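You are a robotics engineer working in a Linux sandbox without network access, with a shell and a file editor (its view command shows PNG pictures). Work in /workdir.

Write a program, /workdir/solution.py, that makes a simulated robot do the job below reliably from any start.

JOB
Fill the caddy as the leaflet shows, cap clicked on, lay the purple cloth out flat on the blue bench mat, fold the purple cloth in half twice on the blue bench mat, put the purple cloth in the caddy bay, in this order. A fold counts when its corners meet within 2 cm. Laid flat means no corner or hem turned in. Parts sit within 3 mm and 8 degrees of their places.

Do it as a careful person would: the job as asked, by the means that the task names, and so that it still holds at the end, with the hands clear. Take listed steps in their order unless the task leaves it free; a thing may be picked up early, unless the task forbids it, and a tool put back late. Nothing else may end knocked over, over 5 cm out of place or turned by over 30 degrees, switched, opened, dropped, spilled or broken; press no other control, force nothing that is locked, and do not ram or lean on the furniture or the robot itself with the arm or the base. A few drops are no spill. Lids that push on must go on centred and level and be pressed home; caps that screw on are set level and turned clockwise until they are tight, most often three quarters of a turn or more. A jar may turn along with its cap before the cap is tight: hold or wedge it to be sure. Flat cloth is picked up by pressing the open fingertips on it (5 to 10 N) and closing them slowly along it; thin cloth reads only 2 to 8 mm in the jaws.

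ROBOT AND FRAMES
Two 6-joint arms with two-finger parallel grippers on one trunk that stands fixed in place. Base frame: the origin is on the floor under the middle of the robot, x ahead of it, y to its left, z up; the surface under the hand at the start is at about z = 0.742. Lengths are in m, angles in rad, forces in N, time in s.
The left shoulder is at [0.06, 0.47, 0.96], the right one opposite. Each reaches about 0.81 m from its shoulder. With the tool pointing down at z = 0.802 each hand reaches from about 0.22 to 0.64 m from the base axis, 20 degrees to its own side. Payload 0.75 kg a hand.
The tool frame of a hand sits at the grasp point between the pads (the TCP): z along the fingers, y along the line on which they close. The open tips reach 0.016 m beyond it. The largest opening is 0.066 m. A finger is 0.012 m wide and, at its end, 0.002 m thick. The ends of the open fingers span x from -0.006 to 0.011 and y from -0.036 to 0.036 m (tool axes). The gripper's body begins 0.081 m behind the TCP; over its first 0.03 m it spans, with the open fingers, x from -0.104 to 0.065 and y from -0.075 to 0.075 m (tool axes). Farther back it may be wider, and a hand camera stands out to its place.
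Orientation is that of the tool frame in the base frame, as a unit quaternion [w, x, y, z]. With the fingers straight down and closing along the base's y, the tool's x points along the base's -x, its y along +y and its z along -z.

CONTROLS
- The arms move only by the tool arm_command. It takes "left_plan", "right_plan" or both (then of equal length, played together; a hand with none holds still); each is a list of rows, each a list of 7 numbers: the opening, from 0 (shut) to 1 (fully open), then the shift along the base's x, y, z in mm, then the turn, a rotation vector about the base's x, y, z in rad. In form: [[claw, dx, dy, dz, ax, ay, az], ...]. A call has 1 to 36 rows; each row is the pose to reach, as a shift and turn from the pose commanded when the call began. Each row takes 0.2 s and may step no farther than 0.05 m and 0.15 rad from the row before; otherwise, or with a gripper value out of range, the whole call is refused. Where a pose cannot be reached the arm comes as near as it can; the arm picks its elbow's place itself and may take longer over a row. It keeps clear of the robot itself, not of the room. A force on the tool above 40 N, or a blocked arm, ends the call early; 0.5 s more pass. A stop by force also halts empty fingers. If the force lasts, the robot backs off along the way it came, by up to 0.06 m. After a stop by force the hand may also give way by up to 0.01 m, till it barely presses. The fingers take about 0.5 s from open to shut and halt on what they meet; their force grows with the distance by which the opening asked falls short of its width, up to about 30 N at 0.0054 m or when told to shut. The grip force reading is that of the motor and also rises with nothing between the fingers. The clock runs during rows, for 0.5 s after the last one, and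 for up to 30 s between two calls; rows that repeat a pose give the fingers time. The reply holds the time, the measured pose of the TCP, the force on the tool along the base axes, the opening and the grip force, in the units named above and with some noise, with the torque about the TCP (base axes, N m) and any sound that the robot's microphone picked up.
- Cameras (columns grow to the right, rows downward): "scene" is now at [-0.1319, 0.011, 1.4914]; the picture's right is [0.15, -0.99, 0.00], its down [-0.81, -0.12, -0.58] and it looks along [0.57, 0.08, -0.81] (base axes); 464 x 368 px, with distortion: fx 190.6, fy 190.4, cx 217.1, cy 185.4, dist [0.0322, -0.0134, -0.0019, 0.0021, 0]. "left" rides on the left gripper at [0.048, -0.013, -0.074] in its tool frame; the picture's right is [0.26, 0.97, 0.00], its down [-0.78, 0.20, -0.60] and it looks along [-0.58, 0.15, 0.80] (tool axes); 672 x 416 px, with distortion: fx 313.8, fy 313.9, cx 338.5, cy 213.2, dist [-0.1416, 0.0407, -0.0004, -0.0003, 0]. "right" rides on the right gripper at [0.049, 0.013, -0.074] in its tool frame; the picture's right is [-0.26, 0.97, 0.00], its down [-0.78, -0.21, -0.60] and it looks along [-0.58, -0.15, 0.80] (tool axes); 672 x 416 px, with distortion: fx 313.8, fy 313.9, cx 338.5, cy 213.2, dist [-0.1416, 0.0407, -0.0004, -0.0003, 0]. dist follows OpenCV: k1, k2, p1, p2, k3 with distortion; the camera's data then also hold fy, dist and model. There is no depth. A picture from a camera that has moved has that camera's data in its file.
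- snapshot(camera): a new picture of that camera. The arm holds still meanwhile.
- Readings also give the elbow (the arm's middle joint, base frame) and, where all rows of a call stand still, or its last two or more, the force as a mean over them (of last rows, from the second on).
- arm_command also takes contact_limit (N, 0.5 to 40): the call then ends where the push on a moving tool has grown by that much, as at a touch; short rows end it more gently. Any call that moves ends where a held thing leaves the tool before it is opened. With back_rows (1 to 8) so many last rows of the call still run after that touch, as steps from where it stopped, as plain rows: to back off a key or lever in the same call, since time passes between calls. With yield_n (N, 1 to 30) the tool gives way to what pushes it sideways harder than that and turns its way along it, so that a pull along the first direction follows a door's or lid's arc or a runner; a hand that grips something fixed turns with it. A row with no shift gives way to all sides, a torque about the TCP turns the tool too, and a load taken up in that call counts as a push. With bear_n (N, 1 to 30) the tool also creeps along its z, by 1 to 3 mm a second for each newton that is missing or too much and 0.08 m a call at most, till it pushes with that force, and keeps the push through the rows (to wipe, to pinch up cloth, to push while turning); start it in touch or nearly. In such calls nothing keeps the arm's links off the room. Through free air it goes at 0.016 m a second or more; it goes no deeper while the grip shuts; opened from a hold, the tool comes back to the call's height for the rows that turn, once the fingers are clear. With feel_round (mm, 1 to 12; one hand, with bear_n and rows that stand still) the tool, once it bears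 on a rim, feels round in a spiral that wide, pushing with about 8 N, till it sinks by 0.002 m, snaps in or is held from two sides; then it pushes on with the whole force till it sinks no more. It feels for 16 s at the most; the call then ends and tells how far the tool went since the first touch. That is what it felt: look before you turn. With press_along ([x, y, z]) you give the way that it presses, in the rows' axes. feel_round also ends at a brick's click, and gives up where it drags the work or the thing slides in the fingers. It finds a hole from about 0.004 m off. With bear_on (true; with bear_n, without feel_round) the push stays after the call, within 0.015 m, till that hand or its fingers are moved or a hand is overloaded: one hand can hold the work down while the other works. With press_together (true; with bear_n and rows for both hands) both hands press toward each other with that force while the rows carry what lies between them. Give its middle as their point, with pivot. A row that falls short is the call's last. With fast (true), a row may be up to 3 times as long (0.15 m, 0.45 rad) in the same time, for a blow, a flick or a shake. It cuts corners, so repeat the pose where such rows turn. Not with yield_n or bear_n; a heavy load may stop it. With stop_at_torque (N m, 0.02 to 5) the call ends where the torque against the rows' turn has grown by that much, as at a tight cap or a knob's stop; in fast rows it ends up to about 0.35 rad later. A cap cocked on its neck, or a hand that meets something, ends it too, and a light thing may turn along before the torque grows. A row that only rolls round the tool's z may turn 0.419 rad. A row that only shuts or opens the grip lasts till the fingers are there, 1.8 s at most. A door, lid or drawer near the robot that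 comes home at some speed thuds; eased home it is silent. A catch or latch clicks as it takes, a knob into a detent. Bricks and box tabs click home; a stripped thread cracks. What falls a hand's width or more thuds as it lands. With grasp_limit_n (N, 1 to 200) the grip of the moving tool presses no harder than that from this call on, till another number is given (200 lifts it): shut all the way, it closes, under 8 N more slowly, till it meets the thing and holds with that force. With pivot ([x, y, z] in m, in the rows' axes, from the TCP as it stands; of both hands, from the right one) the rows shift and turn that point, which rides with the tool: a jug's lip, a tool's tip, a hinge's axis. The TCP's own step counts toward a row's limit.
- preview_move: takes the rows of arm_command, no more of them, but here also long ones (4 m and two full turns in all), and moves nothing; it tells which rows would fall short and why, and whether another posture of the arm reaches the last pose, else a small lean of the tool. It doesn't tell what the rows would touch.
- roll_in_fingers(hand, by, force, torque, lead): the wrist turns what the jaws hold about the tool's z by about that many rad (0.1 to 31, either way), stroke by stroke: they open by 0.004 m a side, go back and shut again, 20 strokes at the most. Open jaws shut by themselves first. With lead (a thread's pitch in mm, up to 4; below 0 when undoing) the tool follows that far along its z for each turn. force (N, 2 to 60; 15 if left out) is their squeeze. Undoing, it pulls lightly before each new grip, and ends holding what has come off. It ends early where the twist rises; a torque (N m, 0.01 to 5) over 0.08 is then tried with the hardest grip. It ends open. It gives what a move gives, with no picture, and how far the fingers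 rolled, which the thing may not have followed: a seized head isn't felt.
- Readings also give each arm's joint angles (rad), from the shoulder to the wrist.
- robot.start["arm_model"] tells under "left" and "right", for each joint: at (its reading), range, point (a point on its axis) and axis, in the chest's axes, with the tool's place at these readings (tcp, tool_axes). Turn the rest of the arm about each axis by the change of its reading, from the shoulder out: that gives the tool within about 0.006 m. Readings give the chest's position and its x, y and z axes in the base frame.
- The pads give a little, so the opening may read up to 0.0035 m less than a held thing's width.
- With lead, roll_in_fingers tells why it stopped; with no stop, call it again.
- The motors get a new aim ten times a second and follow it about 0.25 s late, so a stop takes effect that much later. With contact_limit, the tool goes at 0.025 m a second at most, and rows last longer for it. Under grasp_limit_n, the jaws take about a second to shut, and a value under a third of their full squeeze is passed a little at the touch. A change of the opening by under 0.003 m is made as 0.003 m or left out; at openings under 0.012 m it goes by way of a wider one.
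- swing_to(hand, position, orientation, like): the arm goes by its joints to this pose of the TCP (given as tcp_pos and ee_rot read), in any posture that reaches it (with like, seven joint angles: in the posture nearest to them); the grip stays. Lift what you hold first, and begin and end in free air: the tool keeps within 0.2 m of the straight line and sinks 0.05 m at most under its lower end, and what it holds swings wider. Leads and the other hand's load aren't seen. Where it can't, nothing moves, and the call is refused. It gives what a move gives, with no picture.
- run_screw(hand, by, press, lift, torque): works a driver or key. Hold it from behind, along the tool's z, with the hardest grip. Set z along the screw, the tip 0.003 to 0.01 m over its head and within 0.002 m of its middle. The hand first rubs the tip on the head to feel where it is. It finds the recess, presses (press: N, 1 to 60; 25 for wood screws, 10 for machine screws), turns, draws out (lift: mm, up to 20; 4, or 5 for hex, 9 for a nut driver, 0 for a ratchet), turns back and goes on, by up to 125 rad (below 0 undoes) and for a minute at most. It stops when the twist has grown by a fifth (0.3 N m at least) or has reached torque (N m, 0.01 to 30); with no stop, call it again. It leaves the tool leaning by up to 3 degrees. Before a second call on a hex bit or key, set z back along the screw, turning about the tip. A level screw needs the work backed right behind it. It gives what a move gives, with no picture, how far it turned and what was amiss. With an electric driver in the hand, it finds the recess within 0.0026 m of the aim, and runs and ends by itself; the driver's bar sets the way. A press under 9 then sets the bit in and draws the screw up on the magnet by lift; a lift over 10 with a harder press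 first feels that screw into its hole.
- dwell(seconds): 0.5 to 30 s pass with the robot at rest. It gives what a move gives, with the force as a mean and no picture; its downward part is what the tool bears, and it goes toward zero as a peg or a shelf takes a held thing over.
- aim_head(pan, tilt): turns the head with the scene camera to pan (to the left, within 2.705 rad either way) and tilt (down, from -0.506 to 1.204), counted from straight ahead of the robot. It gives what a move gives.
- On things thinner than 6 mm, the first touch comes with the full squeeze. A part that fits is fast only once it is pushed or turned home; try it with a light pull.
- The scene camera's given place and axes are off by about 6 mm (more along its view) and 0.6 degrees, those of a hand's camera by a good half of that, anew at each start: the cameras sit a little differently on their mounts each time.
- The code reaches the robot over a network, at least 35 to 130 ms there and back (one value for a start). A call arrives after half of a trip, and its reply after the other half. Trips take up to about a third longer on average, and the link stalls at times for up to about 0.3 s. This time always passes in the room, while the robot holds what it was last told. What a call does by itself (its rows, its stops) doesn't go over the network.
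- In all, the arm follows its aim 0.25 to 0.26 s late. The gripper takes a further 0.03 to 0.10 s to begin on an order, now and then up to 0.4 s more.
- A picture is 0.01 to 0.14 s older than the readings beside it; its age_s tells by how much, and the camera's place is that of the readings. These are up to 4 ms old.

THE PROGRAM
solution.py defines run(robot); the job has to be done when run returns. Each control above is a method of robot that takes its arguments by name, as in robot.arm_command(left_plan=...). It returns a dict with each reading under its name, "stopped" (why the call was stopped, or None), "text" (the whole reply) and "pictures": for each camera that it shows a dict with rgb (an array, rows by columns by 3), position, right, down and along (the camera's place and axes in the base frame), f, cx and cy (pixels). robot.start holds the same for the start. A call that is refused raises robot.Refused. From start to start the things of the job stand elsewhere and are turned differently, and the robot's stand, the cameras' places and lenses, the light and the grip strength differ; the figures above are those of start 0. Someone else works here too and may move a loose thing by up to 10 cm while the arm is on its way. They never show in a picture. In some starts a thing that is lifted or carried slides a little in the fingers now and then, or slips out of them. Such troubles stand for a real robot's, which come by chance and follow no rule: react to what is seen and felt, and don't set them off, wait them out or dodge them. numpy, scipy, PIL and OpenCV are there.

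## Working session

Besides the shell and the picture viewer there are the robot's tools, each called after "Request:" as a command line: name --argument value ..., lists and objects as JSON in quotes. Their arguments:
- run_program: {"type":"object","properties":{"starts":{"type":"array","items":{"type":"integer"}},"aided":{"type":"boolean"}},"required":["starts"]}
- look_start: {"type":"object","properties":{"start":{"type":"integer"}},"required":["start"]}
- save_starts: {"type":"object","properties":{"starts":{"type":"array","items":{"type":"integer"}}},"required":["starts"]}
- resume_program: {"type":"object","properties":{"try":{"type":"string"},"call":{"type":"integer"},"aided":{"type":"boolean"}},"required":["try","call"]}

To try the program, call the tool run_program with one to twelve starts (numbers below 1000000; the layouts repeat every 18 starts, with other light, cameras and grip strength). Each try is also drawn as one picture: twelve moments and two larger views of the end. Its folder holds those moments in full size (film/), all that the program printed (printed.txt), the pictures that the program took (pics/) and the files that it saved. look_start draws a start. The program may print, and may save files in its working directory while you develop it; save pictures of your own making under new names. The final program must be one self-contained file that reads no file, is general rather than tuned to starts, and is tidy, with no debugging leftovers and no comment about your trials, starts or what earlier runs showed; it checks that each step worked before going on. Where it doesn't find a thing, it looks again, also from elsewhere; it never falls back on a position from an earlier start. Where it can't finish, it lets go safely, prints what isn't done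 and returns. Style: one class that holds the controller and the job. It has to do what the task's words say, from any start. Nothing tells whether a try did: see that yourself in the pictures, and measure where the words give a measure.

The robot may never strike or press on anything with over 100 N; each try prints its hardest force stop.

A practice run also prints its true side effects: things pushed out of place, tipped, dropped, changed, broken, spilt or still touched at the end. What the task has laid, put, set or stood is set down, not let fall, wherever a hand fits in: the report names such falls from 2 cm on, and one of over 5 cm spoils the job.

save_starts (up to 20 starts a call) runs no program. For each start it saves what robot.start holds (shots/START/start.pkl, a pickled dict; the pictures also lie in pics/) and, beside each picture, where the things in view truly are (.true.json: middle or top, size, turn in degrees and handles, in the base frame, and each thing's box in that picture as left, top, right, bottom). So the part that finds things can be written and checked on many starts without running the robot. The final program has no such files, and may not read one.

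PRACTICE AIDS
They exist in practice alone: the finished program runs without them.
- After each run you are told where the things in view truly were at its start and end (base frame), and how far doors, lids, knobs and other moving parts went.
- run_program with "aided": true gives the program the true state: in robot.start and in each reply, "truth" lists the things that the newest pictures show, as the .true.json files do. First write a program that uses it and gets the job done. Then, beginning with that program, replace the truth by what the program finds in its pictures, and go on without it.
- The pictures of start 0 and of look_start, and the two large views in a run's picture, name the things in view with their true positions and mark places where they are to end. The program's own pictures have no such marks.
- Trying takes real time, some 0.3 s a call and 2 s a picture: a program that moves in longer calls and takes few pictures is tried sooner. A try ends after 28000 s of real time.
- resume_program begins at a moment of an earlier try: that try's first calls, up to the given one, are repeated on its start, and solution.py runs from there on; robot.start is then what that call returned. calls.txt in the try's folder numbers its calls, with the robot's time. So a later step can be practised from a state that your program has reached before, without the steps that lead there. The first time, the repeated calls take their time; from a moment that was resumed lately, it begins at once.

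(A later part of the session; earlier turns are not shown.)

```bash
cd /workdir; cat src/40_robot.py
```

```text
class CaddyJob:
    """The controller of both arms, and the job."""

    # ------------------------------------------------------------ state and readings

    def __init__(self, robot):
        self.robot = robot
        self.reading = robot.start
        self.arms = {side: self.make_arm(side) for side in SIDES}
        self.gains = {camera: np.ones(3) for camera in ("scene", *SIDES)}
        self.gains = {camera: self.white_balance(camera) for camera in self.gains}
        self.slots = {"left": slice(0, 15), "right": slice(15, 30), "mat": slice(30, 33), "caddy": slice(33, 36)}
        self.belief = np.zeros(36)
        self.doubt = None
        self.leaflet, self.head_error = None, np.zeros(3)
        self.parts, self.seated, self.mistaken = {}, [], []
        self.held = None
        self.cloth, self.spent, self.last_hem = None, [], np.zeros(2)

    def make_arm(self, side):
        start = self.robot.start
        model, chest = start["arm_model"][side], np.array(start["chest position"])
        arm = SimpleNamespace(
            home=np.array(model["at"])[JOINTS], points=np.array(model["point"])[JOINTS] + chest,
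            axes=unit(np.array(model["axis"])[JOINTS]), limits=np.array(model["range"])[JOINTS],
            home_pose=frame(model["tcp"] + chest, Rotation.from_matrix(np.transpose(model["tool_axes"])).as_matrix()),
            grip=1.0, flip=0, first_picture=start["pictures"][side])
        arm.angles, arm.command = arm.home.copy(), arm.home.copy()
        arm.given_mount = arm.mount = np.linalg.inv(arm.home_pose) @ self.camera_pose(start["pictures"][side])
        return arm

    @staticmethod
    def camera_pose(picture):
        axes = np.c_[picture["right"], picture["down"], picture["along"]]
        return frame(picture["position"], Rotation.from_matrix(axes).as_matrix())

    def take_reading(self, reply):
        self.reading = reply
        for side, arm in self.arms.items():
            angles = np.array(reply[side + "_joint angles"])[JOINTS]
            pose, jacobian = chain(arm, angles)
            arm.angles = angles + np.linalg.pinv(jacobian[:3]) @ (reply[side + "_tcp_pos"] - pose[:3, 3])

    def tool(self, side):
        """Where the tool truly is."""
        return bent_chain(self.arms[side], self.arms[side].angles, self.belief[self.slots[side]])[0]

    def gap(self, side):
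        return self.reading[side + "_finger_gap"]

    def landmark(self, name):
        return flat_frame(self.belief[self.slots[name]])

    # ------------------------------------------------------------ motion

    def angles_for(self, side, pose, guess=None):
        arm = self.arms[side]
        return joint_angles(arm, pose, arm.angles if guess is None else guess, self.belief[self.slots[side]])

    def send(self, commands, grips=None, **options):
        """Play joint commands as rows; False if the arm stopped or fell short."""
        rows = {side: np.array([self.arms[side].command, *path]) for side, path in commands.items()}
        strides = np.max([[np.linalg.norm(difference(*(chain(self.arms[side], end)[0] for end in ends)).reshape(2, 3),
                                          axis=1) / (0.046, 0.135) for ends in zip(path, path[1:])]
                          for side, path in rows.items()], (0, 2))
        times = np.concatenate([np.linspace(row, row + 1, int(stride) + 2)[1:] for row, stride in enumerate(strides)])
        for first in range(0, len(times), 36):
            plans = {}
            for side, path in rows.items():
                arm, plan = self.arms[side], plans.setdefault(side + "_plan", [])
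                origin = chain(arm, arm.command)[0]
                openings = np.broadcast_to((grips or {}).get(side, arm.grip), len(strides))
                for time in times[first:first + 36]:
                    arm.command = np.array([np.interp(time, range(len(path)), joint) for joint in path.T])
                    arm.grip = float(openings[int(np.ceil(time)) - 1])
                    change = difference(origin, chain(arm, arm.command)[0])
                    plan.append([arm.grip, *(change[:3] * 1000).tolist(), *change[3:].tolist()])
            self.take_reading(self.robot.arm_command(**plans, **options))
            halted = self.reading["stopped"] or "short" in self.reading["text"]
            for side in commands if halted else ():
                self.arms[side].command = self.arms[side].angles.copy()
            if self.held and self.gap("right") < 0.008:
                del self.parts[self.held[0]]
                self.held = None
                raise Slipped("a part slipped out of the fingers")
            if halted:
                return False
        return True

    def move(self, paths, step=0.04, grips=None, free=True, **options):
        """Take the tools through true poses, leading each joint by its friction's dead band."""
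        paths = {side: [self.tool(side), *path] for side, path in paths.items()}
        changes = {side: np.array([difference(*ends) for ends in zip(path, path[1:])]) for side, path in paths.items()}
        lengths = np.max([np.linalg.norm(change.reshape(-1, 2, 3), axis=2) / (step, 0.12)
                          for change in changes.values()], (0, 2))
        times = np.concatenate([np.linspace(leg, leg + 1, int(length) + 2)[1:] for leg, length in enumerate(lengths)])
        last = times[-1] - (times[-2] if len(times) > 1 else 0.0)
        times = np.r_[times[:-1], times[-1] - last * np.array([0.4, 0.12, 0.0])]
        commands, leads = {}, {}
        for side, path in paths.items():
            arm, commands[side] = self.arms[side], []
            angles = anchor = arm.angles
            lead = np.clip(arm.command - angles, -DEAD_BAND, DEAD_BAND)
            for time in times:
                leg = int(np.ceil(time)) - 1
                angles = self.angles_for(side, nudge(path[leg], changes[side][leg] * (time - leg)), angles)[0]
                moved = np.abs(angles - anchor) > 0.001
                lead, anchor = np.where(moved, np.sign(angles - anchor) * DEAD_BAND, lead), np.where(moved, angles, anchor)
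                commands[side].append(angles + lead)
            leads[side] = lead
        done = self.send(commands, grips, **options)
        for side in paths if done and free else ():
            self.arms[side].command = self.arms[side].angles + leads[side]
        return done

    def go(self, side, *poses, grip=None, **options):
        return self.move({side: poses}, grips=None if grip is None else {side: grip}, **options)

    def set_grip(self, side, grip, **options):
        return self.send({side: [self.arms[side].command]}, {side: grip}, **options)

    def obstacles(self, *skipped, arm=None):
        """The things on the bench, and an arm if asked, as a tree of points."""
        points = [carry(self.leaflet, leaflet_points())]
        if arm:
            tool, hand = self.tool(arm), hand_points(self.gap(arm))
            wrist, ball = carry(tool, (0, 0, -HAND)), 0.04 * unit(lattice((-1, -1, -1), *2 * np.eye(3), spacing=0.7))
            bones = [lattice(wrist, end - wrist, spacing=0.03) for end in (self.reading[arm + "_elbow"], carry(tool, (0, 0, -0.13)))]
            points += [carry(tool, hand), (np.vstack(bones)[:, None] + ball).reshape(-1, 3)]
        points += [] if "caddy" in skipped else [carry(self.landmark("caddy"), caddy_points())]
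        points += [carry(pose, part_points(name)) for name, pose in self.parts.items() if name not in skipped]
        return cKDTree(np.vstack(points))

    @staticmethod
    def clearance(obstacles, points, poses, spacing=0.012):
        """How near points that ride with the tool come to the obstacles on the way through these poses."""
        way = [poses[0]]
        for start, end in zip(poses, poses[1:]):
            change = difference(start, end)
            count = int((np.linalg.norm(change[:3]) + 0.15 * np.linalg.norm(change[3:])) / spacing) + 1
            way += [nudge(start, change * (index + 1) / count) for index in range(count)]
        placed = np.array([carry(pose, points) for pose in way])
        from_trunk = np.maximum(placed[..., 0] - TRUNK_FRONT, placed[..., 2] - TRUNK_TOP).min() - 0.012
        from_bench = (placed[..., 2] + 0.012 * (points[:, 2] > -0.03)).min() - BENCH
        return min(obstacles.query(placed, distance_upper_bound=0.03)[0].min(), from_trunk, from_bench, 0.03)

    def reaches(self, side, *poses):
        """Whether the arm goes through these poses well within its joints' range."""
        angles = np.array([posture(self.arms[side], pose) for pose in poses])
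        return bool(np.all((angles > EASY_RANGE[0]) & (angles < EASY_RANGE[1])) and np.all(np.abs(np.diff(angles[:, 5])) < 3))

    def heading(self, side, point):
        """The direction in which an arm points when it reaches for a point."""
        return heading_of(np.asarray(point)[:2] - self.arms[side].points[0][:2])

    def travel(self, side, goal, grip=None):
        """Go to a pose by the shortest of several ways that keeps the hand and its load clear of the things."""
        start, obstacles = self.tool(side), self.obstacles(*self.held[:1] if self.held else (), arm=OTHER[side])
        points = hand_points(max(self.gap(side), (grip or 0) * OPENING))
        if self.held:
            points = np.vstack([points, carry(self.held[1], part_points(self.held[0]))])
        wanted = min(0.025, *(self.clearance(obstacles, points, [end]) - 0.002 for end in (start, goal)))
        best = (-np.inf, None)
        for height, retreat in ((0, 0), (0.88, 0), (0.94, 0), (0.94, 0.06), (1.0, 0.06), (1.0, 0.14), (1.1, 0.14)):
            stops = [shifted(end, UP * max(height - end[2, 3], 0) - retreat * bearing(self.heading(side, end[:3, 3])))
                     for end in (start, goal) if height]
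            if all(self.reaches(side, pose) for pose in stops):
                way = self.by_joints(side, [start, *stops, goal])
                best = max(best, (self.clearance(obstacles, points, [start, *way], 0.02), way), key=lambda option: option[0])
            if best[0] >= wanted:
                break
        if best[0]<wanted: print('    travel',len(best[1]),round(best[0],3),round(wanted,3))
        self.go(side, *best[1], grip=grip, step=0.045)
        if np.linalg.norm((self.tool(side) - goal)[:3, 3]) > 0.03:
            raise Trouble(f"the {side} arm was stopped on its way")

    def by_joints(self, side, stops):
        """The poses that a tool passes while the joints turn evenly from each stop to the next."""
        arm, way = self.arms[side], []
        for start, end in zip(stops, stops[1:]):
            first, last = posture(arm, start), posture(arm, end)
            count = int(max(np.linalg.norm((end - start)[:3, 3]) / 0.036, np.linalg.norm(last - first) / 0.13)) + 1
            way += [chain(arm, angles)[0] for angles in np.linspace(first, last, count + 1)[1:-1]] + [end]
        return way

    def park(self, side):
        """Take a hand out of the other's way and out of the pictures."""
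        if np.linalg.norm((self.tool(side) - PARKED[side])[:3, 3]) > 0.03:
            self.travel(side, PARKED[side])

    # ------------------------------------------------------------ looking

    def snapshot(self, camera):
        picture = self.robot.snapshot(camera=camera)["pictures"][camera]
        return self.make_view(camera, picture)

    def white_balance(self, camera):
        """The gains that take a camera's colour cast off the grey room, or off its hand's grey fingers."""
        view = self.make_view(camera, self.robot.start["pictures"][camera])
        grey = view.clear > 0 if camera == "scene" else finger_mask(view, self.arms[camera].mount, view.gap, 1) < 0.5
        pixels = view.rgb[grey] + 1
        return GREY / np.median(pixels / pixels.mean(1, keepdims=True), 0)

    def make_view(self, camera, picture):
        balanced = np.minimum(picture["rgb"] * self.gains[camera], 255 * self.gains[camera].min())
        rgb = cv2.GaussianBlur(balanced.astype(np.float32), (0, 0), 0.7)
        view = SimpleNamespace(camera=camera, rgb=rgb, maps=colour_maps(rgb), pose=self.camera_pose(picture),
                               focal=np.array([picture["f"], picture.get("fy", picture["f"])]),
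                               centre=np.array([picture["cx"], picture["cy"]]),
                               distortion=picture.get("dist", np.zeros(5)), clear=np.ones(rgb.shape[:2], np.float32))
        if camera in SIDES:
            view.angles, view.gap = self.arms[camera].angles, self.gap(camera)
        return view

    def fit_mount(self, side, views):
        """Find how the camera sits on its hand from the outline of the open fingers."""
        arm, edges = self.arms[side], finger_edges(views[0].gap)
        brightest = SimpleNamespace(**vars(views[0]))
        brightest.rgb = np.max([view.rgb for view in views], 0)
        brightest.maps = colour_maps(brightest.rgb)

        def mount(change):
            return arm.given_mount @ nudge(np.eye(4), change)
        fit = fit_edges(brightest, lambda change: outline_pixels(brightest, edges, np.eye(4), mount(change)),
                        edges.colours, np.diag([0.003, 0.003, 0.007, 0.005, 0.005, 0.005]) ** 2, 0.5)
        arm.mount = mount(fit.found)
        return fit

    def register(self, view):
        """Correct a hand picture's pose, and the belief about arm, mat and caddy, by the edges it shows."""
        side, arm = view.camera, self.arms[view.camera]
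        view.clear = view.past_fingers = finger_mask(view, arm.mount, view.gap, 4)
        view.pose = bent_chain(arm, view.angles, self.belief[self.slots[side]])[0] @ arm.mount
        view.clear = hide(view, carry(self.leaflet, leaflet_points()[::7]), 6).clear
        if self.held:
            view.clear = hide(view, carry(self.tool(side) @ self.held[1], part_points(self.held[0])), 8).clear

        def tool_at(errors):
            return bent_chain(arm, view.angles, errors)[0]
        errors = self.belief[self.slots[side]]
        tool = tool_at(errors)
        link = np.zeros((12, 36))
        link[:6, self.slots[side]] = slopes(lambda values: difference(tool, tool_at(values)), errors)[1]
        link[6:, 30:] = np.eye(6)
        spread = link @ self.doubt @ link.T + np.diag(np.r_[POSE_NOISE, np.zeros(6)] ** 2)
        mat = mat_edges()
        caddy = caddy_edges(carry(np.linalg.inv(self.landmark("caddy")) @ tool, arm.mount[:3, 3]))

        def place(change):
            camera, places = nudge(tool, change[:6]) @ arm.mount, self.belief[30:] + change[6:]
            return np.concatenate([outline_pixels(view, mat, flat_frame(places[:3]), camera),
                                   outline_pixels(view, caddy, flat_frame(places[3:]), camera)], 1)
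        fit = fit_edges(view, place, np.r_[mat.colours, caddy.colours], spread)
        gain = self.doubt @ link.T @ np.linalg.inv(spread)
        self.belief = self.belief + gain @ fit.found
        self.doubt = self.doubt - gain @ (spread - fit.spread) @ gain.T
        view.tool = nudge(tool, fit.found[:6])
        view.pose, view.clear = view.tool @ arm.mount, view.past_fingers
        for name in self.seated:
            self.parts[name] = self.seat(name)
        count = len(mat.colours)
        view.caddy_share = (fit.heed[count:].sum() + 5) / (fit.in_view[count:].sum() + 5)
        return fit

    def unsettle(self, shift=0.003):
        """Allow for the caddy having slid."""
        self.doubt[33:, 33:] += np.diag([shift, shift, 6 * shift]) ** 2

    def look(self, side):
        view = self.snapshot(side)
        fit = self.register(view)
        print('    look',(fit.found*1000).round(1),int(fit.heed.sum()),fit.in_view.sum(),'caddy',round(view.caddy_share,2))
        return view

    @staticmethod
    def find_landmark(view, name):
        """Where the mat, the caddy or the leaflet stands in the head's picture, and how well it fits there."""
        if name == "mat":
            half, reach, height = MAT_HALF, 12, 0.0
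            patches = [(-half, half, {"mat": 3, "any": -1})]
        elif name == "caddy":
            (x, y), reach, height = CADDY_HALF, 40, RIM_HEIGHT
            patches = [((-x, -y), (FOAM_NEAR, y), {"light": 1, "mat": -2}),
                       ((FOAM_NEAR, -y), (x, y), {"dark": 2, "light": -1, "mat": -2}),
                       ((-x - 0.02, -y - 0.02), (x + 0.02, y + 0.02), {"mat": 1})]
        else:
            y, reach, height = LEAFLET_HALF, 28, 0.0
            patches = [((0, -y), (0.1, y), {"light": 1, "mat": -3}), ((-0.04, -y), (0, y), {"mat": 2}),
                       ((0, -y - 0.04), (0.06, y + 0.04), {"mat": 1})]
        found = []
        for place in best_placements(view, patches, np.radians(np.arange(-reach, reach + 1, 4)), BENCH + height, 5 if name == "caddy" else 1):
            eye = carry(np.linalg.inv(flat_frame(place)), view.pose[:3, 3])
            edges = {"mat": mat_edges(), "caddy": caddy_edges(eye), "leaflet": leaflet_edges()}[name]
            fit = fit_edges(view, lambda change: outline_pixels(view, edges, flat_frame(place + change)),
                            edges.colours, np.diag([0.012, 0.012, 0.03]) ** 2)
            found.append((place + fit.found, fit.heed.mean()))
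        print('    landmark',name,[round(f[1],2) for f in found])
        return max(found, key=lambda option: option[1])

    def calibrate(self, side, poses):
        """Take pictures from these poses and learn how the arm truly stands, in the order that explains them best."""
        views = []
        for pose in poses:
            self.travel(side, pose, grip=1.0)
            views.append(self.snapshot(side))
        self.fit_mount(side, views)
        belief, doubt = self.belief, self.doubt

        def learn(first, start):
            self.belief, self.doubt = start, doubt
            return sum(self.register(view).heed.sum() for view in views[first:] + views[:first]), first, self.belief
        tries = [learn(first, belief) for first in range(len(views))]
        print('CAL',side,[round(t[0]) for t in tries],round(learn(*max(tries, key=lambda attempt: attempt[:2])[1:])[0]))
        return views

    def survey(self):
        """Find the bench's things and learn how the right arm truly stands."""
        self.move({side: [shifted(PARKED[side], UP * 0.04)] for side in SIDES})
        scene = self.snapshot("scene")
        caddy, leaflet = self.find_landmark(scene, "caddy")[0], self.find_landmark(scene, "leaflet")[0]
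        self.leaflet = flat_frame(leaflet)
        bare = scene
        for points in (trunk_points(), carry(self.leaflet, leaflet_points()), carry(flat_frame(caddy), caddy_points())):
            bare = hide(bare, points)
        self.belief[30:] = np.r_[self.find_landmark(bare, "mat")[0], caddy]
        self.doubt = np.diag(np.r_[ARM_ERRORS, ARM_ERRORS, [0.004, 0.004, 0.015] * 2] ** 2)
        for axis in (30, 31):
            self.doubt[np.ix_([axis, axis + 3], [axis, axis + 3])] += 0.010 ** 2
        self.doubt[30, 30] += 0.008 ** 2
        views = self.calibrate("right", self.lookouts())
        self.head_error = self.belief[33:] - caddy
        self.leaflet = self.landmark("caddy") @ np.linalg.inv(flat_frame(caddy)) @ self.leaflet
        self.find_parts(views, PROFILES)

    def lookouts(self):
        """Poses from which the right hand sees the caddy and the mat around it."""
        x, y = self.belief[33:35]
        return [tool_pose((x + ahead, y + aside, height), heading, lean) for ahead, aside, height, heading, lean in
                ((-0.02, -0.10, 1.0, 0.7, 0.05), (0.06, -0.07, 1.0, 0.0, 0.45), (0.0, 0.03, 0.96, -0.4, -0.1),
                 (0.03, 0.13, 1.0, 0.2, 0.4), (0.0, 0.18, 1.0, 0.6, 0.05))]
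```

```bash
cd /workdir; cat src/10_geom.py; cat dev/mk.sh dev/e1.py dev/cl.py dev/d2.py dev/dry.py
```

```text
"""Fill the cleaning caddy, then spread the purple cloth, fold it twice and stow it."""
from functools import partial
from itertools import permutations, product
from types import SimpleNamespace

import cv2
import numpy as np
from scipy.ndimage import gaussian_filter1d, maximum_filter1d
from scipy.spatial import cKDTree
from scipy.spatial.transform import Rotation

SIDES, OTHER, SIGNS = ("left", "right"), {"left": "right", "right": "left"}, {"left": 1, "right": -1}
UP = np.array([0.0, 0.0, 1.0])

# The bench and its things (m). The caddy's x axis points from its bay to its sockets.
BENCH = 0.742
MAT_HALF = np.array([0.29, 0.34])
CADDY_HALF = np.array([0.135, 0.100])
RIM_HEIGHT, DIVIDER_HEIGHT, FOAM_HEIGHT, FLOOR_HEIGHT = 0.030, 0.029, 0.0278, 0.004
FOAM_NEAR, FOAM_FAR, FOAM_SIDE = 0.0674, 0.1325, 0.0975
BAY_MIDDLE, BAY_HALF = -0.034, 0.097
SOCKETS = {"bottle": (0.1001, 0.060, 0.0157), "tube": (0.1001, 0.0, 0.0117), "brush": (0.1001, -0.060, 0.0087)}
PROFILES = {  # From the foot up: radius and height in mm, and the colour of the surface that begins there.
    "bottle": [(15, 0, "azure"), (15, 27.6, "light"), (15.4, 27.7, "light"), (15.4, 66, "azure"), (15, 66.1, "azure"),
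               (15, 70.2, "azure"), (9.6, 74.4, "light"), (9.6, 86.5, "light"), (6, 86.8, "light"), (6, 98, "light")],
    "tube": [(11, 0, "light"), (11, 31.5, "light"), (11.4, 31.6, "light"), (11.4, 62.2, "light"), (11, 62.3, "light"),
             (11, 71.9, "green"), (12, 72, "green"), (12, 84, "green")],
    "brush": [(8, 0, "orange"), (8, 60, "orange"), (6.4, 65.8, "light"), (6.1, 76, "dark"), (9, 95.6, "dark"),
              (7, 103, "dark")],
    "cap": [(12.5, 0, "light"), (12.5, 28, "light")],
}
GRIP_HEIGHTS = {"bottle": 0.053, "tube": 0.057, "brush": 0.053, "cap": 0.021}
MARKS = {"bottle": ("azure", 0.014), "tube": ("green", 0.078), "brush": ("orange", 0.03), "cap": ("light", 0.014)}
CAP_SEAT, STAND_OFF, TILT = 0.073, 0.075, 0.26
LEAFLET_HALF, LEAFLET_TOP, LEAFLET_FOOT = 0.21, np.array([0.134, 0.0, 0.265]), 0.193
CLOTH, STITCH = 0.295, 0.002
PINCH, BITE, OVERHANG, INSET = 0.044, 0.012, 0.007, 0.05

# The robot.
JOINTS = [0, 1, 3, 4, 5, 6]
UPPER_ARM, FOREARM, HAND, ELBOW_CRANK = 0.3058, 0.300, 0.1996, 0.1955
EASY_RANGE = np.array([(-2.6, -1.5, 0.65, -2.2, 0.22, -2.85), (2.6, 1.15, 3.0, 2.2, 2.1, 2.85)])
DEAD_BAND = np.array([0.005, 0.013, 0.005, 0.002, 0.002, 0.003])
STIFFNESS = np.array([150.0, 260.0, 300.0, 80.0, 110.0, 40.0])
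GREY = np.array([0.977, 1.015, 1.008])
TRUNK_FRONT, TRUNK_TOP, HAND_ROOM = 0.158, 0.865, 0.026
OPENING, TIP = 0.066, np.array([0.003, 0.0, 0.016])
FINGER_EDGE = np.array([[13.1, 11.8, -8.0], [8.3, 0.5, 16.8], [-1.6, 0.1, 15.6], [-17.7, 4.4, -30.0]]) / 1000
FINGER_BULK = np.array([[8.3, 2.5, 16.8], [8.3, 0, 16.8], [-1.6, 0, 15.6], [-1.6, 2.5, 15.6], [-25, 6, -50],
                        [16, 5, -50], [15, 19, -21], [15, 40, -30], [15, 50, -48], [-22, 50, -48]]) / 1000
ARM_ERRORS = np.r_[0.025, 0.02, 0.025, 0.06, 0.04, 0.06, 0.04, 0.05, 0.04, [0.0015] * 3, [0.004] * 3]
POSE_NOISE = np.r_[[0.0012] * 3, [0.004] * 3]


class Trouble(Exception):
    """A step could not be done."""


class Slipped(Trouble):
    """The held part has left the fingers."""


# ---------------------------------------------------------------- geometry

def unit(vectors):
    vectors = np.asarray(vectors, float)
    return vectors / np.maximum(np.linalg.norm(vectors, axis=-1, keepdims=True), 1e-12)


def cross(first, second):
    """The cross product of level vectors."""
    return first[..., 0] * second[..., 1] - first[..., 1] * second[..., 0]


def heading_of(vector):
    return np.arctan2(vector[1], vector[0])


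def bearing(angles):
    """Level unit vectors at these headings."""
    angles = np.asarray(angles, float)
    return np.stack([np.cos(angles), np.sin(angles), 0 * angles], -1)


def turn(vector):
    """The rotation matrix of a rotation vector."""
    return cv2.Rodrigues(np.array(vector, float))[0]


def frame(position=(0, 0, 0), axes=np.eye(3)):
    pose = np.eye(4)
    pose[:3, :3], pose[:3, 3] = axes, position
    return pose


def flat_frame(place):
    """The frame of a thing that stands on the bench at (x, y, yaw)."""
    return frame((place[0], place[1], BENCH), turn(UP * place[2]))


def carry(pose, points):
    return np.asarray(points, float) @ pose[:3, :3].T + pose[:3, 3]


def nudge(pose, change):
    """Shift a pose, and turn it about its own origin, both along the base's axes."""
    return frame(pose[:3, 3] + change[:3], turn(change[3:]) @ pose[:3, :3])


def shifted(pose, shift):
    return frame(pose[:3, 3] + shift, pose[:3, :3])


def difference(start, end):
    """The change that nudges one pose to another."""
    return np.r_[end[:3, 3] - start[:3, 3], Rotation.from_matrix(end[:3, :3] @ start[:3, :3].T).as_rotvec()]


def tool_pose(position, heading=0.0, lean=0.0, roll=0.0):
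    """Fingers down and leaning out towards a heading, then rolled about their own axis."""
    return frame(position, turn(UP * heading) @ turn((0, -lean, 0)) @ turn(UP * roll) @ np.diag([-1.0, 1.0, -1.0]))


def slopes(function, at, step=1e-5):
    """A function's value, and its derivatives along the last axis."""
    value = function(at)
    return value, np.stack([(function(at + step * axis) - value) / step for axis in np.eye(len(at))], -1)


def chain(arm, angles):
    """The tool's pose and the arm's Jacobian at these joint angles."""
    pose, points, axes = np.eye(4), [], []
    for point, axis, angle in zip(arm.points, arm.axes, angles - arm.home):
        points.append(carry(pose, point))
        axes.append(pose[:3, :3] @ axis)
        swing = turn(axis * angle)
        pose = pose @ frame(point - swing @ point, swing)
    pose = pose @ arm.home_pose
    return pose, np.vstack([np.cross(axes, pose[:3, 3] - np.array(points)).T, np.transpose(axes)])


def bent_chain(arm, angles, errors):
    """The tool's pose with the joints' offsets, their sag under the arm's weight and the hand's own offset."""
    true_angles = angles + errors[:6]
    true_angles[[1, 2, 4]] -= errors[6:9] * chain(arm, angles)[1][2, [1, 2, 4]]
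    pose, jacobian = chain(arm, true_angles)
    return pose @ nudge(np.eye(4), errors[9:]), jacobian


def joint_angles(arm, pose, guess, errors=np.zeros(15)):
    """The angles that bring the tool nearest to a pose, and by how much they miss it."""
    angles = np.array(guess, float)
    for _ in range(40):
        reached, jacobian = bent_chain(arm, angles, errors)
        miss = difference(reached, pose)
        if np.abs(miss).max() < 2e-5:
            break
        step = np.linalg.solve(jacobian.T @ jacobian + 1e-4 * np.eye(6), jacobian.T @ miss)
        angles = np.clip(angles + step * min(1.0, 0.3 / max(np.abs(step).max(), 1e-9)), *arm.limits.T)
    return angles, np.linalg.norm(miss[:3]) + 0.1 * np.linalg.norm(miss[3:])


def posture(arm, pose):
    """The joint angles of a pose, with the elbow up and the wrist bent down."""
    x, y, z = pose[:3, 3] - HAND * pose[:3, 2] - arm.points[1]
    bend = np.arccos(np.clip((x * x + y * y + z * z - UPPER_ARM ** 2 - FOREARM ** 2) / (2 * UPPER_ARM * FOREARM), -1, 1))
    upper = np.arctan2(np.hypot(x, y), z) - np.arctan2(FOREARM * np.sin(bend), UPPER_ARM + FOREARM * np.cos(bend))
    wrist = (turn(UP * np.arctan2(y, x)) @ turn((0, upper + bend, 0))).T @ pose[:3, :3]
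    mirror = np.sign(arm.axes[0, 2])
    return np.array([mirror * np.arctan2(y, x), upper - ELBOW_CRANK, bend + ELBOW_CRANK,
                     mirror * np.arctan2(wrist[1, 2], wrist[0, 2]), np.arccos(np.clip(wrist[2, 2], -1, 1)),
                     mirror * np.arctan2(wrist[2, 1], -wrist[2, 0])])


def lattice(corner, *sides, spacing=0.01):
    """Points that fill a line, a parallelogram or a block, from one corner and the sides that meet there."""
    points = np.array([corner], float)
    for side in np.array(sides, float):
        steps = np.linspace(0, 1, int(np.linalg.norm(side) / spacing) + 2)
        points = (points[:, None] + steps[:, None] * side).reshape(-1, 3)
    return points


def hand_points(gap):
    """Points on the fingers, their rail, the wrist and the two camera mounts, in the tool's frame."""
    blocks = [((-0.028, 0.028), max(0.063, gap / 2 + 0.044), (-0.105, -0.075)), ((-0.104, -0.04), 0.023, (-0.13, -0.083)),
              ((0.04, 0.065), 0.025, (-0.09, -0.066)), ((-0.025, 0.025), 0.025, (-0.2, -0.12))]
    pieces = [lattice((x[0], -y, z[0]), (x[1] - x[0], 0, 0), (0, 2 * y, 0), (0, 0, z[1] - z[0]), spacing=0.019) for x, y, z in blocks]
    for share in np.linspace(0, 1, 11):
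        section = lattice((-0.004 - 0.026 * share, gap / 2, 0.016 - 0.097 * share), (0.013 + 0.035 * share, 0, 0),
                          (0, 0.003 + 0.04 * share, 0), spacing=0.016)
        pieces += [section, section * (1, -1, 1)]
    return np.vstack(pieces)


def trunk_points():
    """Points on the front of the trunk's top."""
    return lattice((TRUNK_FRONT + 0.01, -0.6, TRUNK_TOP), (-0.1, 0, 0), (0, 1.2, 0), spacing=0.05)


def leaflet_points():
    """Points on the leaflet's easel, in the frame of its lower front edge."""
    corner, across = np.array([0, -LEAFLET_HALF, 0]), np.array([0, 2 * LEAFLET_HALF, 0])
    back = LEAFLET_TOP - (LEAFLET_FOOT, 0, 0)
    ends = [lattice(corner + end + share * LEAFLET_TOP, ((1 - share) * LEAFLET_FOOT, 0, 0))
            for end in (0, across) for share in np.linspace(0, 1, 27)]
    return np.vstack([lattice(corner, across, LEAFLET_TOP), lattice(corner + (LEAFLET_FOOT, 0, 0), across, back), *ends])


def caddy_walls():
    """Points on each of the caddy's four walls and on its divider."""
    ends = [side[:2] for side in rectangle_sides(0.001 - CADDY_HALF, CADDY_HALF - 0.001)]
    ends.append(np.array([(FOAM_NEAR - 0.002, -FOAM_SIDE), (FOAM_NEAR - 0.002, FOAM_SIDE)]))
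    return [lattice((*start, RIM_HEIGHT), (*(end - start), 0), -UP * RIM_HEIGHT, spacing=0.006) for start, end in ends]


def caddy_points():
    """Points on the caddy's walls and its foam block."""
    foam = lattice((FOAM_NEAR, -FOAM_SIDE, FOAM_HEIGHT), (FOAM_FAR - FOAM_NEAR, 0, 0), (0, 2 * FOAM_SIDE, 0))
    return np.vstack([*caddy_walls(), foam])


def profile_of(name):
    """A part's radii, heights and colours."""
    radii, heights, colours = zip(*PROFILES[name])
    return np.array(radii) / 1000, np.array(heights) / 1000, colours


def part_points(name):
    """Points on a part's surface."""
    radii, heights, _ = profile_of(name)
    levels = np.r_[heights, np.arange(0, heights[-1], 0.008)]
    rings = np.interp(levels, heights, radii)[:, None, None] * bearing(np.arange(12) * np.pi / 6)
    return (rings + levels[:, None, None] * UP).reshape(-1, 3)


def opening_for(name):
    """How far the fingers open to go over a part."""
    return 2 * profile_of(name)[0][0] + 0.024


def squared(in_hand):
    """A part's frame in the hand, turned about its axis so that its y runs from pad to pad."""
    up = in_hand[:3, 2]
    across = unit(np.array([0, 1, 0]) - up[1] * up)
    return frame(in_hand[:3, 3], np.c_[np.cross(across, up), across, up])


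def centred(in_hand):
    """A part's frame in the hand once the pads have pushed it into their middle."""
    return squared(frame(in_hand[:3, 3] * (1, 0, 1), np.outer(unit(in_hand[:3, 2] * (1, 0, 1)), UP)))


def pose_to_hold(in_hand, foot, heading, tilt=0.0):
    """The tool's pose, at a heading, that holds a part with its foot at a point, upright or tilted back."""
    return frame(foot, turn(UP * heading) @ turn((0, -tilt, 0))) @ np.linalg.inv(squared(in_hand))


def rectangle_sides(low, high):
    """A rectangle's sides, anticlockwise, with their outward normals."""
    corners = np.array([high, (low[0], high[1]), low, (high[0], low[1])])
    return zip(corners, np.roll(corners, -1, 0), np.array([(0, 1), (-1, 0), (0, -1), (1, 0)]))


def hold_pose(point, heading, flip, lean, tilt=0.0):
    """The tool's pose with the fingertips at a point, closing across a heading, leaning along it and tilted to its left."""
    slanted = turn(UP * heading) @ turn((tilt, 0, 0))
    return frame(point, slanted) @ tool_pose((0, 0, 0), 0, lean, flip * np.pi) @ frame(-TIP)


def tilted(pose, angle):
    """A tool's pose turned about its fingertips so that the one on its y side goes down."""
    return pose @ frame(TIP, turn((angle, 0, 0))) @ frame(-TIP)


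def leftward(vector):
    """A level vector turned a quarter turn to the left."""
    return np.array([-vector[1], vector[0]])


def above(place, height):
    """The point at a height over a place on the bench."""
    return np.array([place[0], place[1], BENCH + height])


def ring(centre, radius):
    """Places on the bench all round a centre."""
    return np.asarray(centre)[:2] + radius * bearing(np.arange(24) * np.pi / 12)[:, :2]


def outside(pose, half, places):
    """How far places lie outside a rectangle on the bench; below zero inside it."""
    beyond = np.abs((places - pose[:2, 3]) @ pose[:2, :2]) - half
    return np.linalg.norm(np.maximum(beyond, 0), axis=-1) + np.minimum(beyond.max(-1), 0)


PARKED = {"left": tool_pose((0.3, 0.48, 1.01)), "right": tool_pose((0.3, -0.5, 1.01))}

#!/bin/sh
cd /workdir; cat src/*.py dev/rec.py dev/cl.py dev/$1.py > solution.py; python3 -m py_compile solution.py && echo built
def main(r):
    job=CaddyJob(r); r.job=job
    fit=job.fit_in
    def f(n): print('PART',n); fit(n); tparts(r,n)
    CaddyJob.fit_in=lambda s,n: f(n)
    job.work(); tparts(r,'end'); mism(job,'end')
def truec(job):
    return np.array(job.robot.truth['purple cloth']['own_corners'])
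def seen_cloth(job,views,o):
    r=job.robot; t=r.truth.get('purple cloth',{})
    print('VIEWS',','.join(map(str,[k for k,x in enumerate(r.log) if x[0]=='snapshot'][-len(views):])),'area',o and round(o.area/CLOTH**2,2),'true',t.get('lies_open'),'seen',o and round(o.seen.mean(),2))
def report(job,what,cs):
    if 'purple cloth' not in job.robot.truth: return print('ACT',what)
    C=truec(job)[:,:2]; print('ACT',what,[(int(np.argmin(np.linalg.norm(C-c.point,axis=1))),round(np.linalg.norm(C-c.point,axis=1).min()*1000)) for c in cs])
def mism(job,label=''):
    if 'purple cloth' not in job.robot.truth: return
    C=truec(job); D=sorted(round(float(np.linalg.norm(C[i]-C[j])*1000)) for i in range(4) for j in range(i)); print('MISMATCH',label,D,'z',((C[:,2]-BENCH)*1000).round().astype(int).tolist())
def uv(job,u,v,o): print('   uv',[(round((c[:2]-o)@u*1000),round((c[:2]-o)@v*1000),round((c[2]-BENCH)*1000)) for c in truec(job)])
def rel(job,side,cs,u):
    C=truec(job); t=job.tips(side); return [[round(1000*v) for v in ((C[c,:2]-t[:2])@u,(C[c,:2]-t[:2])@leftward(u),C[c,2]-t[2])] for c in cs]
def scoop2(self,side,touch,inward,final,force=7,tilt=0.06,keep=0.0):
    inward=np.r_[inward,0]; tilt=tilt*np.sign(cross(bearing(touch.heading),inward))
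    self.press({side:hold_pose(above(touch.place,0.003),touch.heading,touch.flip,touch.lean,tilt)},force)
    pin=lambda: self.tips(side)@inward+self.gap(side)/2
    anchor,lead=pin(),0.010; tr=[]
    for _ in range(9):
        gap=self.gap(side); last=gap<0.0195
        gaps=gap-np.array([0,1,1,1])*(0.007 if not last else gap-final)
        shifts=lead+(gap-gaps[-1])*np.array([0,0.4,0.5,0.5])*(1-keep*last)
        done=self.bear({side:np.outer(shifts,np.r_[inward,0,0,0])},{side:gaps/OPENING},force)
        slip=anchor-pin(); lead=slip*(1.2 if slip>0 else 0.7)+0.010*(not done); tr.append(round(-slip*1000))
        if done and last: break
    return tr
NAMES={'bottle':'screen cleaner bottle','tube':'swab tube','brush':'dust brush','cap':'spray cap'}
def tparts(r,label=''):
    c=r.truth['cleaning caddy']; P=flat_frame((*c['centre'][:2],np.radians(c['yaw']+90))); out=[]
    for n,k in NAMES.items():
        if k not in r.truth: continue
        t=r.truth[k]; l=carry(np.linalg.inv(P),t['centre']); s=SOCKETS['bottle' if n=='cap' else n]
        out.append(f"{n} {((l-(s[0],s[1],0))*1000).round().astype(int).tolist()} t{t['tilt']}")
    print('TRUE',label,'caddy',c['centre'][:2],c['yaw'],'bel',(r.job.belief[33:36]*1000).round(),*out)
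def which(r,cands):
    def last(run,s,k): return next(x[2] for x in pickle.load(open(f'/workdir/runs/{run:03d}_start{s}/log.pkl','rb'))[k::-1] if 'right_tcp_pos' in x[2])
    c=min(cands,key=lambda c: sum(abs(np.array(r.start[h+'_tcp_pos'])-last(*c[:3])[h+'_tcp_pos']).sum() for h in SIDES))
    job=resumed(r,*c[:3]); job.take_reading(r.start)
    for k,v in dict(mistaken=[],head_error=np.zeros(3),last_hem=np.zeros(2)).items(): job.__dict__.setdefault(k,v)
    return job
def hand_uv(job,label,yaw):
    t=job.tips('right'); u=bearing(yaw)[:2]; print('ACT',label,[(round((c[:2]-t[:2])@u*1000),round((c[:2]-t[:2])@leftward(u)*1000),round((c[2]-BENCH)*1000)) for c in truec(job)])
import sys; __name__='x'; exec(open('/workdir/dev/ortho.py').read())
for a in sys.argv[1:]:
    run,start,idx=a.split(':'); V,job,r=views_of(int(run),int(start),[int(k) for k in idx.split(',')])
    o=cloth_outline(V); C=np.array(r.truth['purple cloth']['own_corners'])[:,:2]; print(a)
    for h in cloth_hems(o)[:3]:
        inwards=h.along@(0.3,-1)>0; ends=dict(zip(SIDES,(0,1) if inwards else (1,0)))
        n=[len(job.corner_touches(s,h.ends[e],1-e,[0])) for s,e in ends.items()]
        print('  ',[(int(np.linalg.norm(C-e.point,axis=1).argmin()),round(np.linalg.norm(C-e.point,axis=1).min()*1000),e.point.round(2).tolist(),round(e.angle,1),round(e.score,2)) for e in h.ends],f'sc {h.score:.2f} len {h.length:.3f} bow {h.bow:.3f}',n)
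import sys,os,glob; os.makedirs('/tmp/dry',exist_ok=True); os.chdir('/tmp/dry')
exec(''.join(open(f).read() for f in sorted(glob.glob('/workdir/src/*.py'))+['/workdir/dev/rec.py','/workdir/dev/cl.py']))
print=builtins.print
def dry(run,start,call):
    r=SimpleNamespace(truth={}); job=resumed(r,run,start,call); job.take_reading(job.reading); return job,r
```

```bash
cd /workdir; cat dev/rec.py | head -70; cat dev/b.sh dev/acts.sh; grep -n "stopped\|HANG\|travel" runs/127_start13/log.txt | sed -n 1,14p | cut -c1-220
```

```text
# ---- development harness
import pickle, time, builtins
np.set_printoptions(precision=4,suppress=True,linewidth=200)
_f=open('log.txt','w')
def print(*a,**k): builtins.print(*a,**k,file=_f,flush=True)
def dumps_state(job):
    d={k:v for k,v in vars(job).items() if k not in('robot','reading','views')}
    d['arms']={h:SimpleNamespace(**{k:v for k,v in vars(a).items() if k!='first_picture'}) for h,a in job.arms.items()}
    return pickle.dumps(d)
T0,WALL=time.time(),1560
class Rec:
    def __init__(s,robot):
        s.robot=robot; s.start=robot.start; s.Refused=robot.Refused; s.log=[]; s.truth={}; s.job=None; s.keep('start',{},robot.start)
    def keep(s,name,kw,r):
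        for t in r.get('truth') or []: s.truth[t['name']]=t
        r=dict(r)
        if 'pictures' in r: r['pictures']={c:dict(p,rgb=cv2.imencode('.png',np.ascontiguousarray(p['rgb'][...,::-1]))[1].tobytes()) for c,p in r['pictures'].items()}
        if s.job is not None: r['state']=dumps_state(s.job)
        s.log.append((name,kw,r))
    def __getattr__(s,name):
        def f(**kw):
            t=time.time(); r=getattr(s.robot,name)(**kw); r['wall']=time.time()-t
            s.keep(name,kw,r)
            if time.time()-T0>WALL: raise RuntimeError('wall time over')
            if 'clock' in r:
                keys=('clock','left_','right_','chest','head pan')
                extra=' | '.join(l for l in r['text'].split('\n') if not l.startswith(keys) and 'joints allow' not in l)
                hs=[h for h in SIDES if h+'_plan' in kw]
                print(f"  #{len(s.log)-1} t={r['clock']} {name}",*[f"{h[0]} n={len(kw[h+'_plan'])} p={r[h+'_tcp_pos']} F={r[h+'_contact_force']} gap={r[h+'_finger_gap']} gf={r[h+'_finger_force']}" for h in hs],{k:v for k,v in kw.items() if not k.endswith('_plan')} or '',f"w={r['wall']:.1f}",extra[:300])
            else: print(f"  #{len(s.log)-1} {name} {kw if name=='snapshot' else ''}")
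            return r
        return f
    def save(s): pickle.dump(s.log,open('log.pkl','wb'))
def run(robot):
    r=Rec(robot)
    try: main(r)
    except Exception:
        import traceback; traceback.print_exc(file=_f); builtins.print(traceback.format_exc().strip().split("\n")[-1][-100:])
    finally: r.save()
_B=[[0.642,-0.187],[0.648,-0.327],[0.667,-0.368],[0.497,-0.221],[0.631,-0.42],[0.647,-0.424],[0.472,-0.297],[0.524,-0.116],[0.514,-0.4],[0.522,-0.335],[0.729,-0.419],[0.661,-0.244],[0.5,-0.089],[0.531,-0.405],[0.588,-0.456],[0.437,-0.096],[0.549,-0.109],[0.605,-0.136]]
def layout(r): return int(np.argmin(np.linalg.norm(np.array(_B)-r.truth['screen cleaner bottle']['centre'][:2],axis=1)))
def corners(r):
    c=r.truth['purple cloth']; C=np.array(c['own_corners']); print('CLOTH',C.round(3).tolist(),'sides',np.linalg.norm(C-np.roll(C,-1,0),axis=1).round(3),{k:v for k,v in c.items() if k not in('name','centre','corners','own_corners','box')}); return C
def resumed(r,run,start,call):
    """job with the state saved at a snapshot of an earlier try; call counts in that try's own log"""
    log=pickle.load(open(f'/workdir/runs/{run:03d}_start{start}/log.pkl','rb'))
    job=CaddyJob.__new__(CaddyJob); job.__dict__.update(pickle.loads(log[call][2]['state'])); job.robot=r; r.job=job
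    job.__dict__.setdefault('gains',{c:np.ones(3) for c in ('scene',*SIDES)})
    job.reading=next((x[2] for x in log[call::-1] if 'left_tcp_pos' in x[2]))
    first=pickle.load(open(f'/workdir/shots/{start%18}/start.pkl','rb'))
    for h,a in job.arms.items(): a.first_picture=a.first_picture if hasattr(a,'first_picture') else first['pictures'][h]
    for x in log[:call+1]:
        for t in x[2].get('truth') or []: r.truth[t['name']]=t
    return job
#!/bin/sh
# b.sh RUN [starts]: one line a start
R=$(printf %03d $1); shift
for d in $(if [ $# -gt 0 ]; then for s in "$@"; do echo /workdir/runs/${R}_start$s; done; else ls -d /workdir/runs/${R}_start*; fi); do
echo "${d##*start}: $(grep -E '^(VIEWS|ACT (DRAG|HANG)|DONE flat|MISMATCH (packet|stowed)|TROUBLE|Not done|    SLIPPED|ACT stayed)' $d/log.txt | sed -E 's/^VIEWS ([0-9]+).*true ([0-9.]+|None).*/#\1:\2/; s/ACT DRAG.*/D/; s/ACT HANG (in|out).*/\1/; s/DONE flat \[([^]]*)\].*/FLAT[\1]/; s/MISMATCH (packet|stowed)[^[]*\[.* ([0-9]+)\] z.*/\1=\2/; s/ACT stayed ([0-9.]+).*/st\1/; s/TROUBLE (the )?/T:/; s/ +SLIPPED/SLIP/' | cut -c1-60 | tr '\n' ' ')"; done
#!/bin/sh
# acts.sh RUN START [head] [width]
grep -E '^(VIEWS|ACT|TROUBLE|MISMATCH|FLAT|DONE|    pinched|    travel)|passed its limit' /workdir/runs/$(printf %03d $1)_start$2/log.txt | grep -vE "^ACT (lay|slide)" | sed -E 's/np.float64//g; s/array//g; s/^VIEWS /V/; s/ area / a/; s/ true / t/; s/ seen 1.0//; s/^ACT //; s/ +pinched( scoop)?/p/; s/^ *(#[0-9]+).* w=[0-9.]+ .* at ([0-9]+) N.*/\1 STOP \2/; s/TROUBLE /T:/; s/^MISMATCH/M/; s/(stayed [^[]*).*/\1/; s/, /,/g; s/0\.00/./g; s/ +/ /g; s/\. / /g' | cut -c1-${4:-70} | head -${3:-999} | tr '\n' '|' | sed 's/|V/\nV/g'; echo
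267:ACT HANG out 0.22 [(2, 10), (3, 9)]
268:    travel 22 0.002 0.004
270:TROUBLE the right arm was stopped on its way
272:TROUBLE the right arm was stopped on its way
274:TROUBLE the right arm was stopped on its way
276:TROUBLE the right arm was stopped on its way
278:TROUBLE the right arm was stopped on its way
280:TROUBLE the right arm was stopped on its way
282:TROUBLE the right arm was stopped on its way
284:TROUBLE the right arm was stopped on its way
286:TROUBLE the right arm was stopped on its way
288:TROUBLE the right arm was stopped on its way
290:TROUBLE the right arm was stopped on its way
292:TROUBLE the right arm was stopped on its way
```

```bash
cd /workdir; python3 dev/d2.py 127:412:129,131 127:414:142,144 127:414:167,169 2>&1 | cut -c1-250
```

```text
127:412:129,131
   [(2, 6, [0.3, -0.08], np.float64(1.3), np.float64(0.35)), (3, 7, [0.49, 0.13], np.float64(1.6), np.float64(0.94))] sc 0.63 len 0.287 bow 0.020 [13, 12]
   [(3, 7, [0.49, 0.13], np.float64(1.6), np.float64(0.94)), (1, 54, [0.32, 0.23], np.float64(1.9), np.float64(0.36))] sc 0.11 len 0.195 bow 0.046 [13, 0]
   [(1, 54, [0.32, 0.23], np.float64(1.9), np.float64(0.36)), (2, 6, [0.3, -0.08], np.float64(1.3), np.float64(0.35))] sc 0.10 len 0.313 bow 0.023 [13, 13]
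127:414:142,144
   [(1, 47, [0.34, 0.24], np.float64(1.6), np.float64(0.91)), (2, 10, [0.27, -0.06], np.float64(1.8), np.float64(0.17))] sc 0.32 len 0.304 bow 0.012 [13, 10]
   [(1, 47, [0.34, 0.24], np.float64(1.6), np.float64(0.91)), (2, 9, [0.28, -0.07], np.float64(1.7), np.float64(0.17))] sc 0.21 len 0.314 bow 0.020 [13, 13]
   [(3, 8, [0.51, 0.12], np.float64(1.6), np.float64(0.4)), (1, 47, [0.34, 0.24], np.float64(1.6), np.float64(0.91))] sc 0.20 len 0.208 bow 0.024 [13, 0]
127:414:167,169
   [(2, 11, [0.29, -0.17], np.float64(1.7), np.float64(0.26)), (3, 6, [0.52, -0.0], np.float64(1.6), np.float64(0.77))] sc 0.67 len 0.285 bow 0.019 [0, 10]
   [(2, 11, [0.28, -0.15], np.float64(1.4), np.float64(0.23)), (3, 6, [0.52, -0.0], np.float64(1.6), np.float64(0.77))] sc 0.65 len 0.291 bow 0.029 [0, 12]
   [(3, 6, [0.52, -0.0], np.float64(1.6), np.float64(0.77)), (0, 80, [0.28, 0.15], np.float64(1.8), np.float64(0.28))] sc 0.31 len 0.288 bow 0.050 [13, 0]
```

```bash
cd /workdir; sed -n 262,274p runs/127_start13/log.txt | cut -c1-520; cat dev/ortho.py | head -30
```

```text
  #129 t=247.1 arm_command l n=11 p=[0.3728, 0.1161, 0.9812] F=[-4.4, 5.9, -1.8] gap=0.066 gf=0.1  w=2.4 
  #130 snapshot {'camera': 'left'}
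    look [-0.1 -0.3  0.1 -1.2  0.1 -0.7 -0.1  0.3  0.6 -0.   0.2  0.5] 14 28 caddy 1.0
VIEWS 128,130 area 0.25 true 0.26 seen 1.0
ACT lay 0.185 0.442
ACT HANG out 0.22 [(2, 10), (3, 9)]
    travel 22 0.002 0.004
  #131 t=255.0 arm_command r n=24 p=[0.3558, 0.015, 0.8489] F=[-4.0, -4.7, 0.5] gap=0.0437 gf=0.0  w=5.5 right hand out of reach, approached as far as the arm can: row 20 (row 20: the arm would meet the other arm; short by 0.016 m and 0.0 rad)
TROUBLE the right arm was stopped on its way
  #132 t=256.1 arm_command r n=22 p=[0.3765, -0.0038, 0.8569] F=[4.0, 5.3, -1.1] gap=0.0437 gf=0.0  w=1.1 right hand out of reach, approached as far as the arm can: row 1 (row 1: the arm would meet the other arm; short by 0.01 m and 0.0 rad)
TROUBLE the right arm was stopped on its way
  #133 t=257.2 arm_command r n=21 p=[0.3761, -0.004, 0.8571] F=[3.7, 6.2, -0.5] gap=0.0437 gf=0.0  w=1.2 right hand out of reach, approached as far as the arm can: row 1 (row 1: the arm would meet the other arm; short by 0.043 m and 0.017 rad)
TROUBLE the right arm was stopped on its way
# ortho.py RUN:START:idx,idx ... : top views of the cloth from logged pictures, with true corners and found corners
exec(open('/workdir/dev/dry.py').read())
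sys.path.insert(0,'/workdir/dev')
from view import load,rgb as _rgb,sheet
def views_of(run,start,idx,log=None):
    log=log or load(run,start); out=[]
    for k in idx:
        job,r=dry(run,start,k); (c,p),=log[k][2]['pictures'].items(); v=job.make_view(c,dict(p,rgb=_rgb(p))); job.register(v); out.append(v)
    return out,job,r
def topview(views,o,C=None,half=0.24,cell=0.0012,label=''):
    c=o.centre; grid=ground_grid(c-half,c+half,cell,BENCH+0.002); acc=0; W=1e-9
    for v in views:
        px=project(v,grid); w=sample(v.clear,px)*(0.3/np.linalg.norm(grid-v.pose[:3,3],axis=-1))**12
        acc=acc+w[...,None]*np.stack([sample(np.ascontiguousarray(v.rgb[...,i]),px) for i in (2,1,0)],-1); W=W+w
    im=np.ascontiguousarray(np.clip(acc/W[...,None]*1.2,0,255).astype(np.uint8)[::-1,::-1]); n=im.shape[0]
    P=lambda p: tuple(int(x) for x in (n-1-(np.array(p[:2])-(c-half))/cell)[::-1])
    for k in cloth_corners(o): cv2.circle(im,P(k.point),6,(0,255,0),1); cv2.putText(im,f'{k.score:.2f}',np.add(P(k.point),(6,14)),0,0.4,(0,255,0),1)
    for i,p in enumerate(C if C is not None else []): cv2.circle(im,P(p),2,(0,255,255),-1); cv2.putText(im,str(i),np.add(P(p),(-12,-4)),0,0.5,(0,255,255),1)
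    cv2.putText(im,label,(4,16),0,0.55,(255,255,255),1); return im
if __name__=='__main__':
    ims=[]
    for a in sys.argv[2:]:
        run,start,idx=a.split(':'); V,job,r=views_of(int(run),int(start),[int(k) for k in idx.split(',')])
        ims.append(topview(V,cloth_outline(V),np.array(r.truth['purple cloth']['own_corners']),label=a))
    sheet(ims,int(sys.argv[1]),'/workdir/pics/a.png')
```

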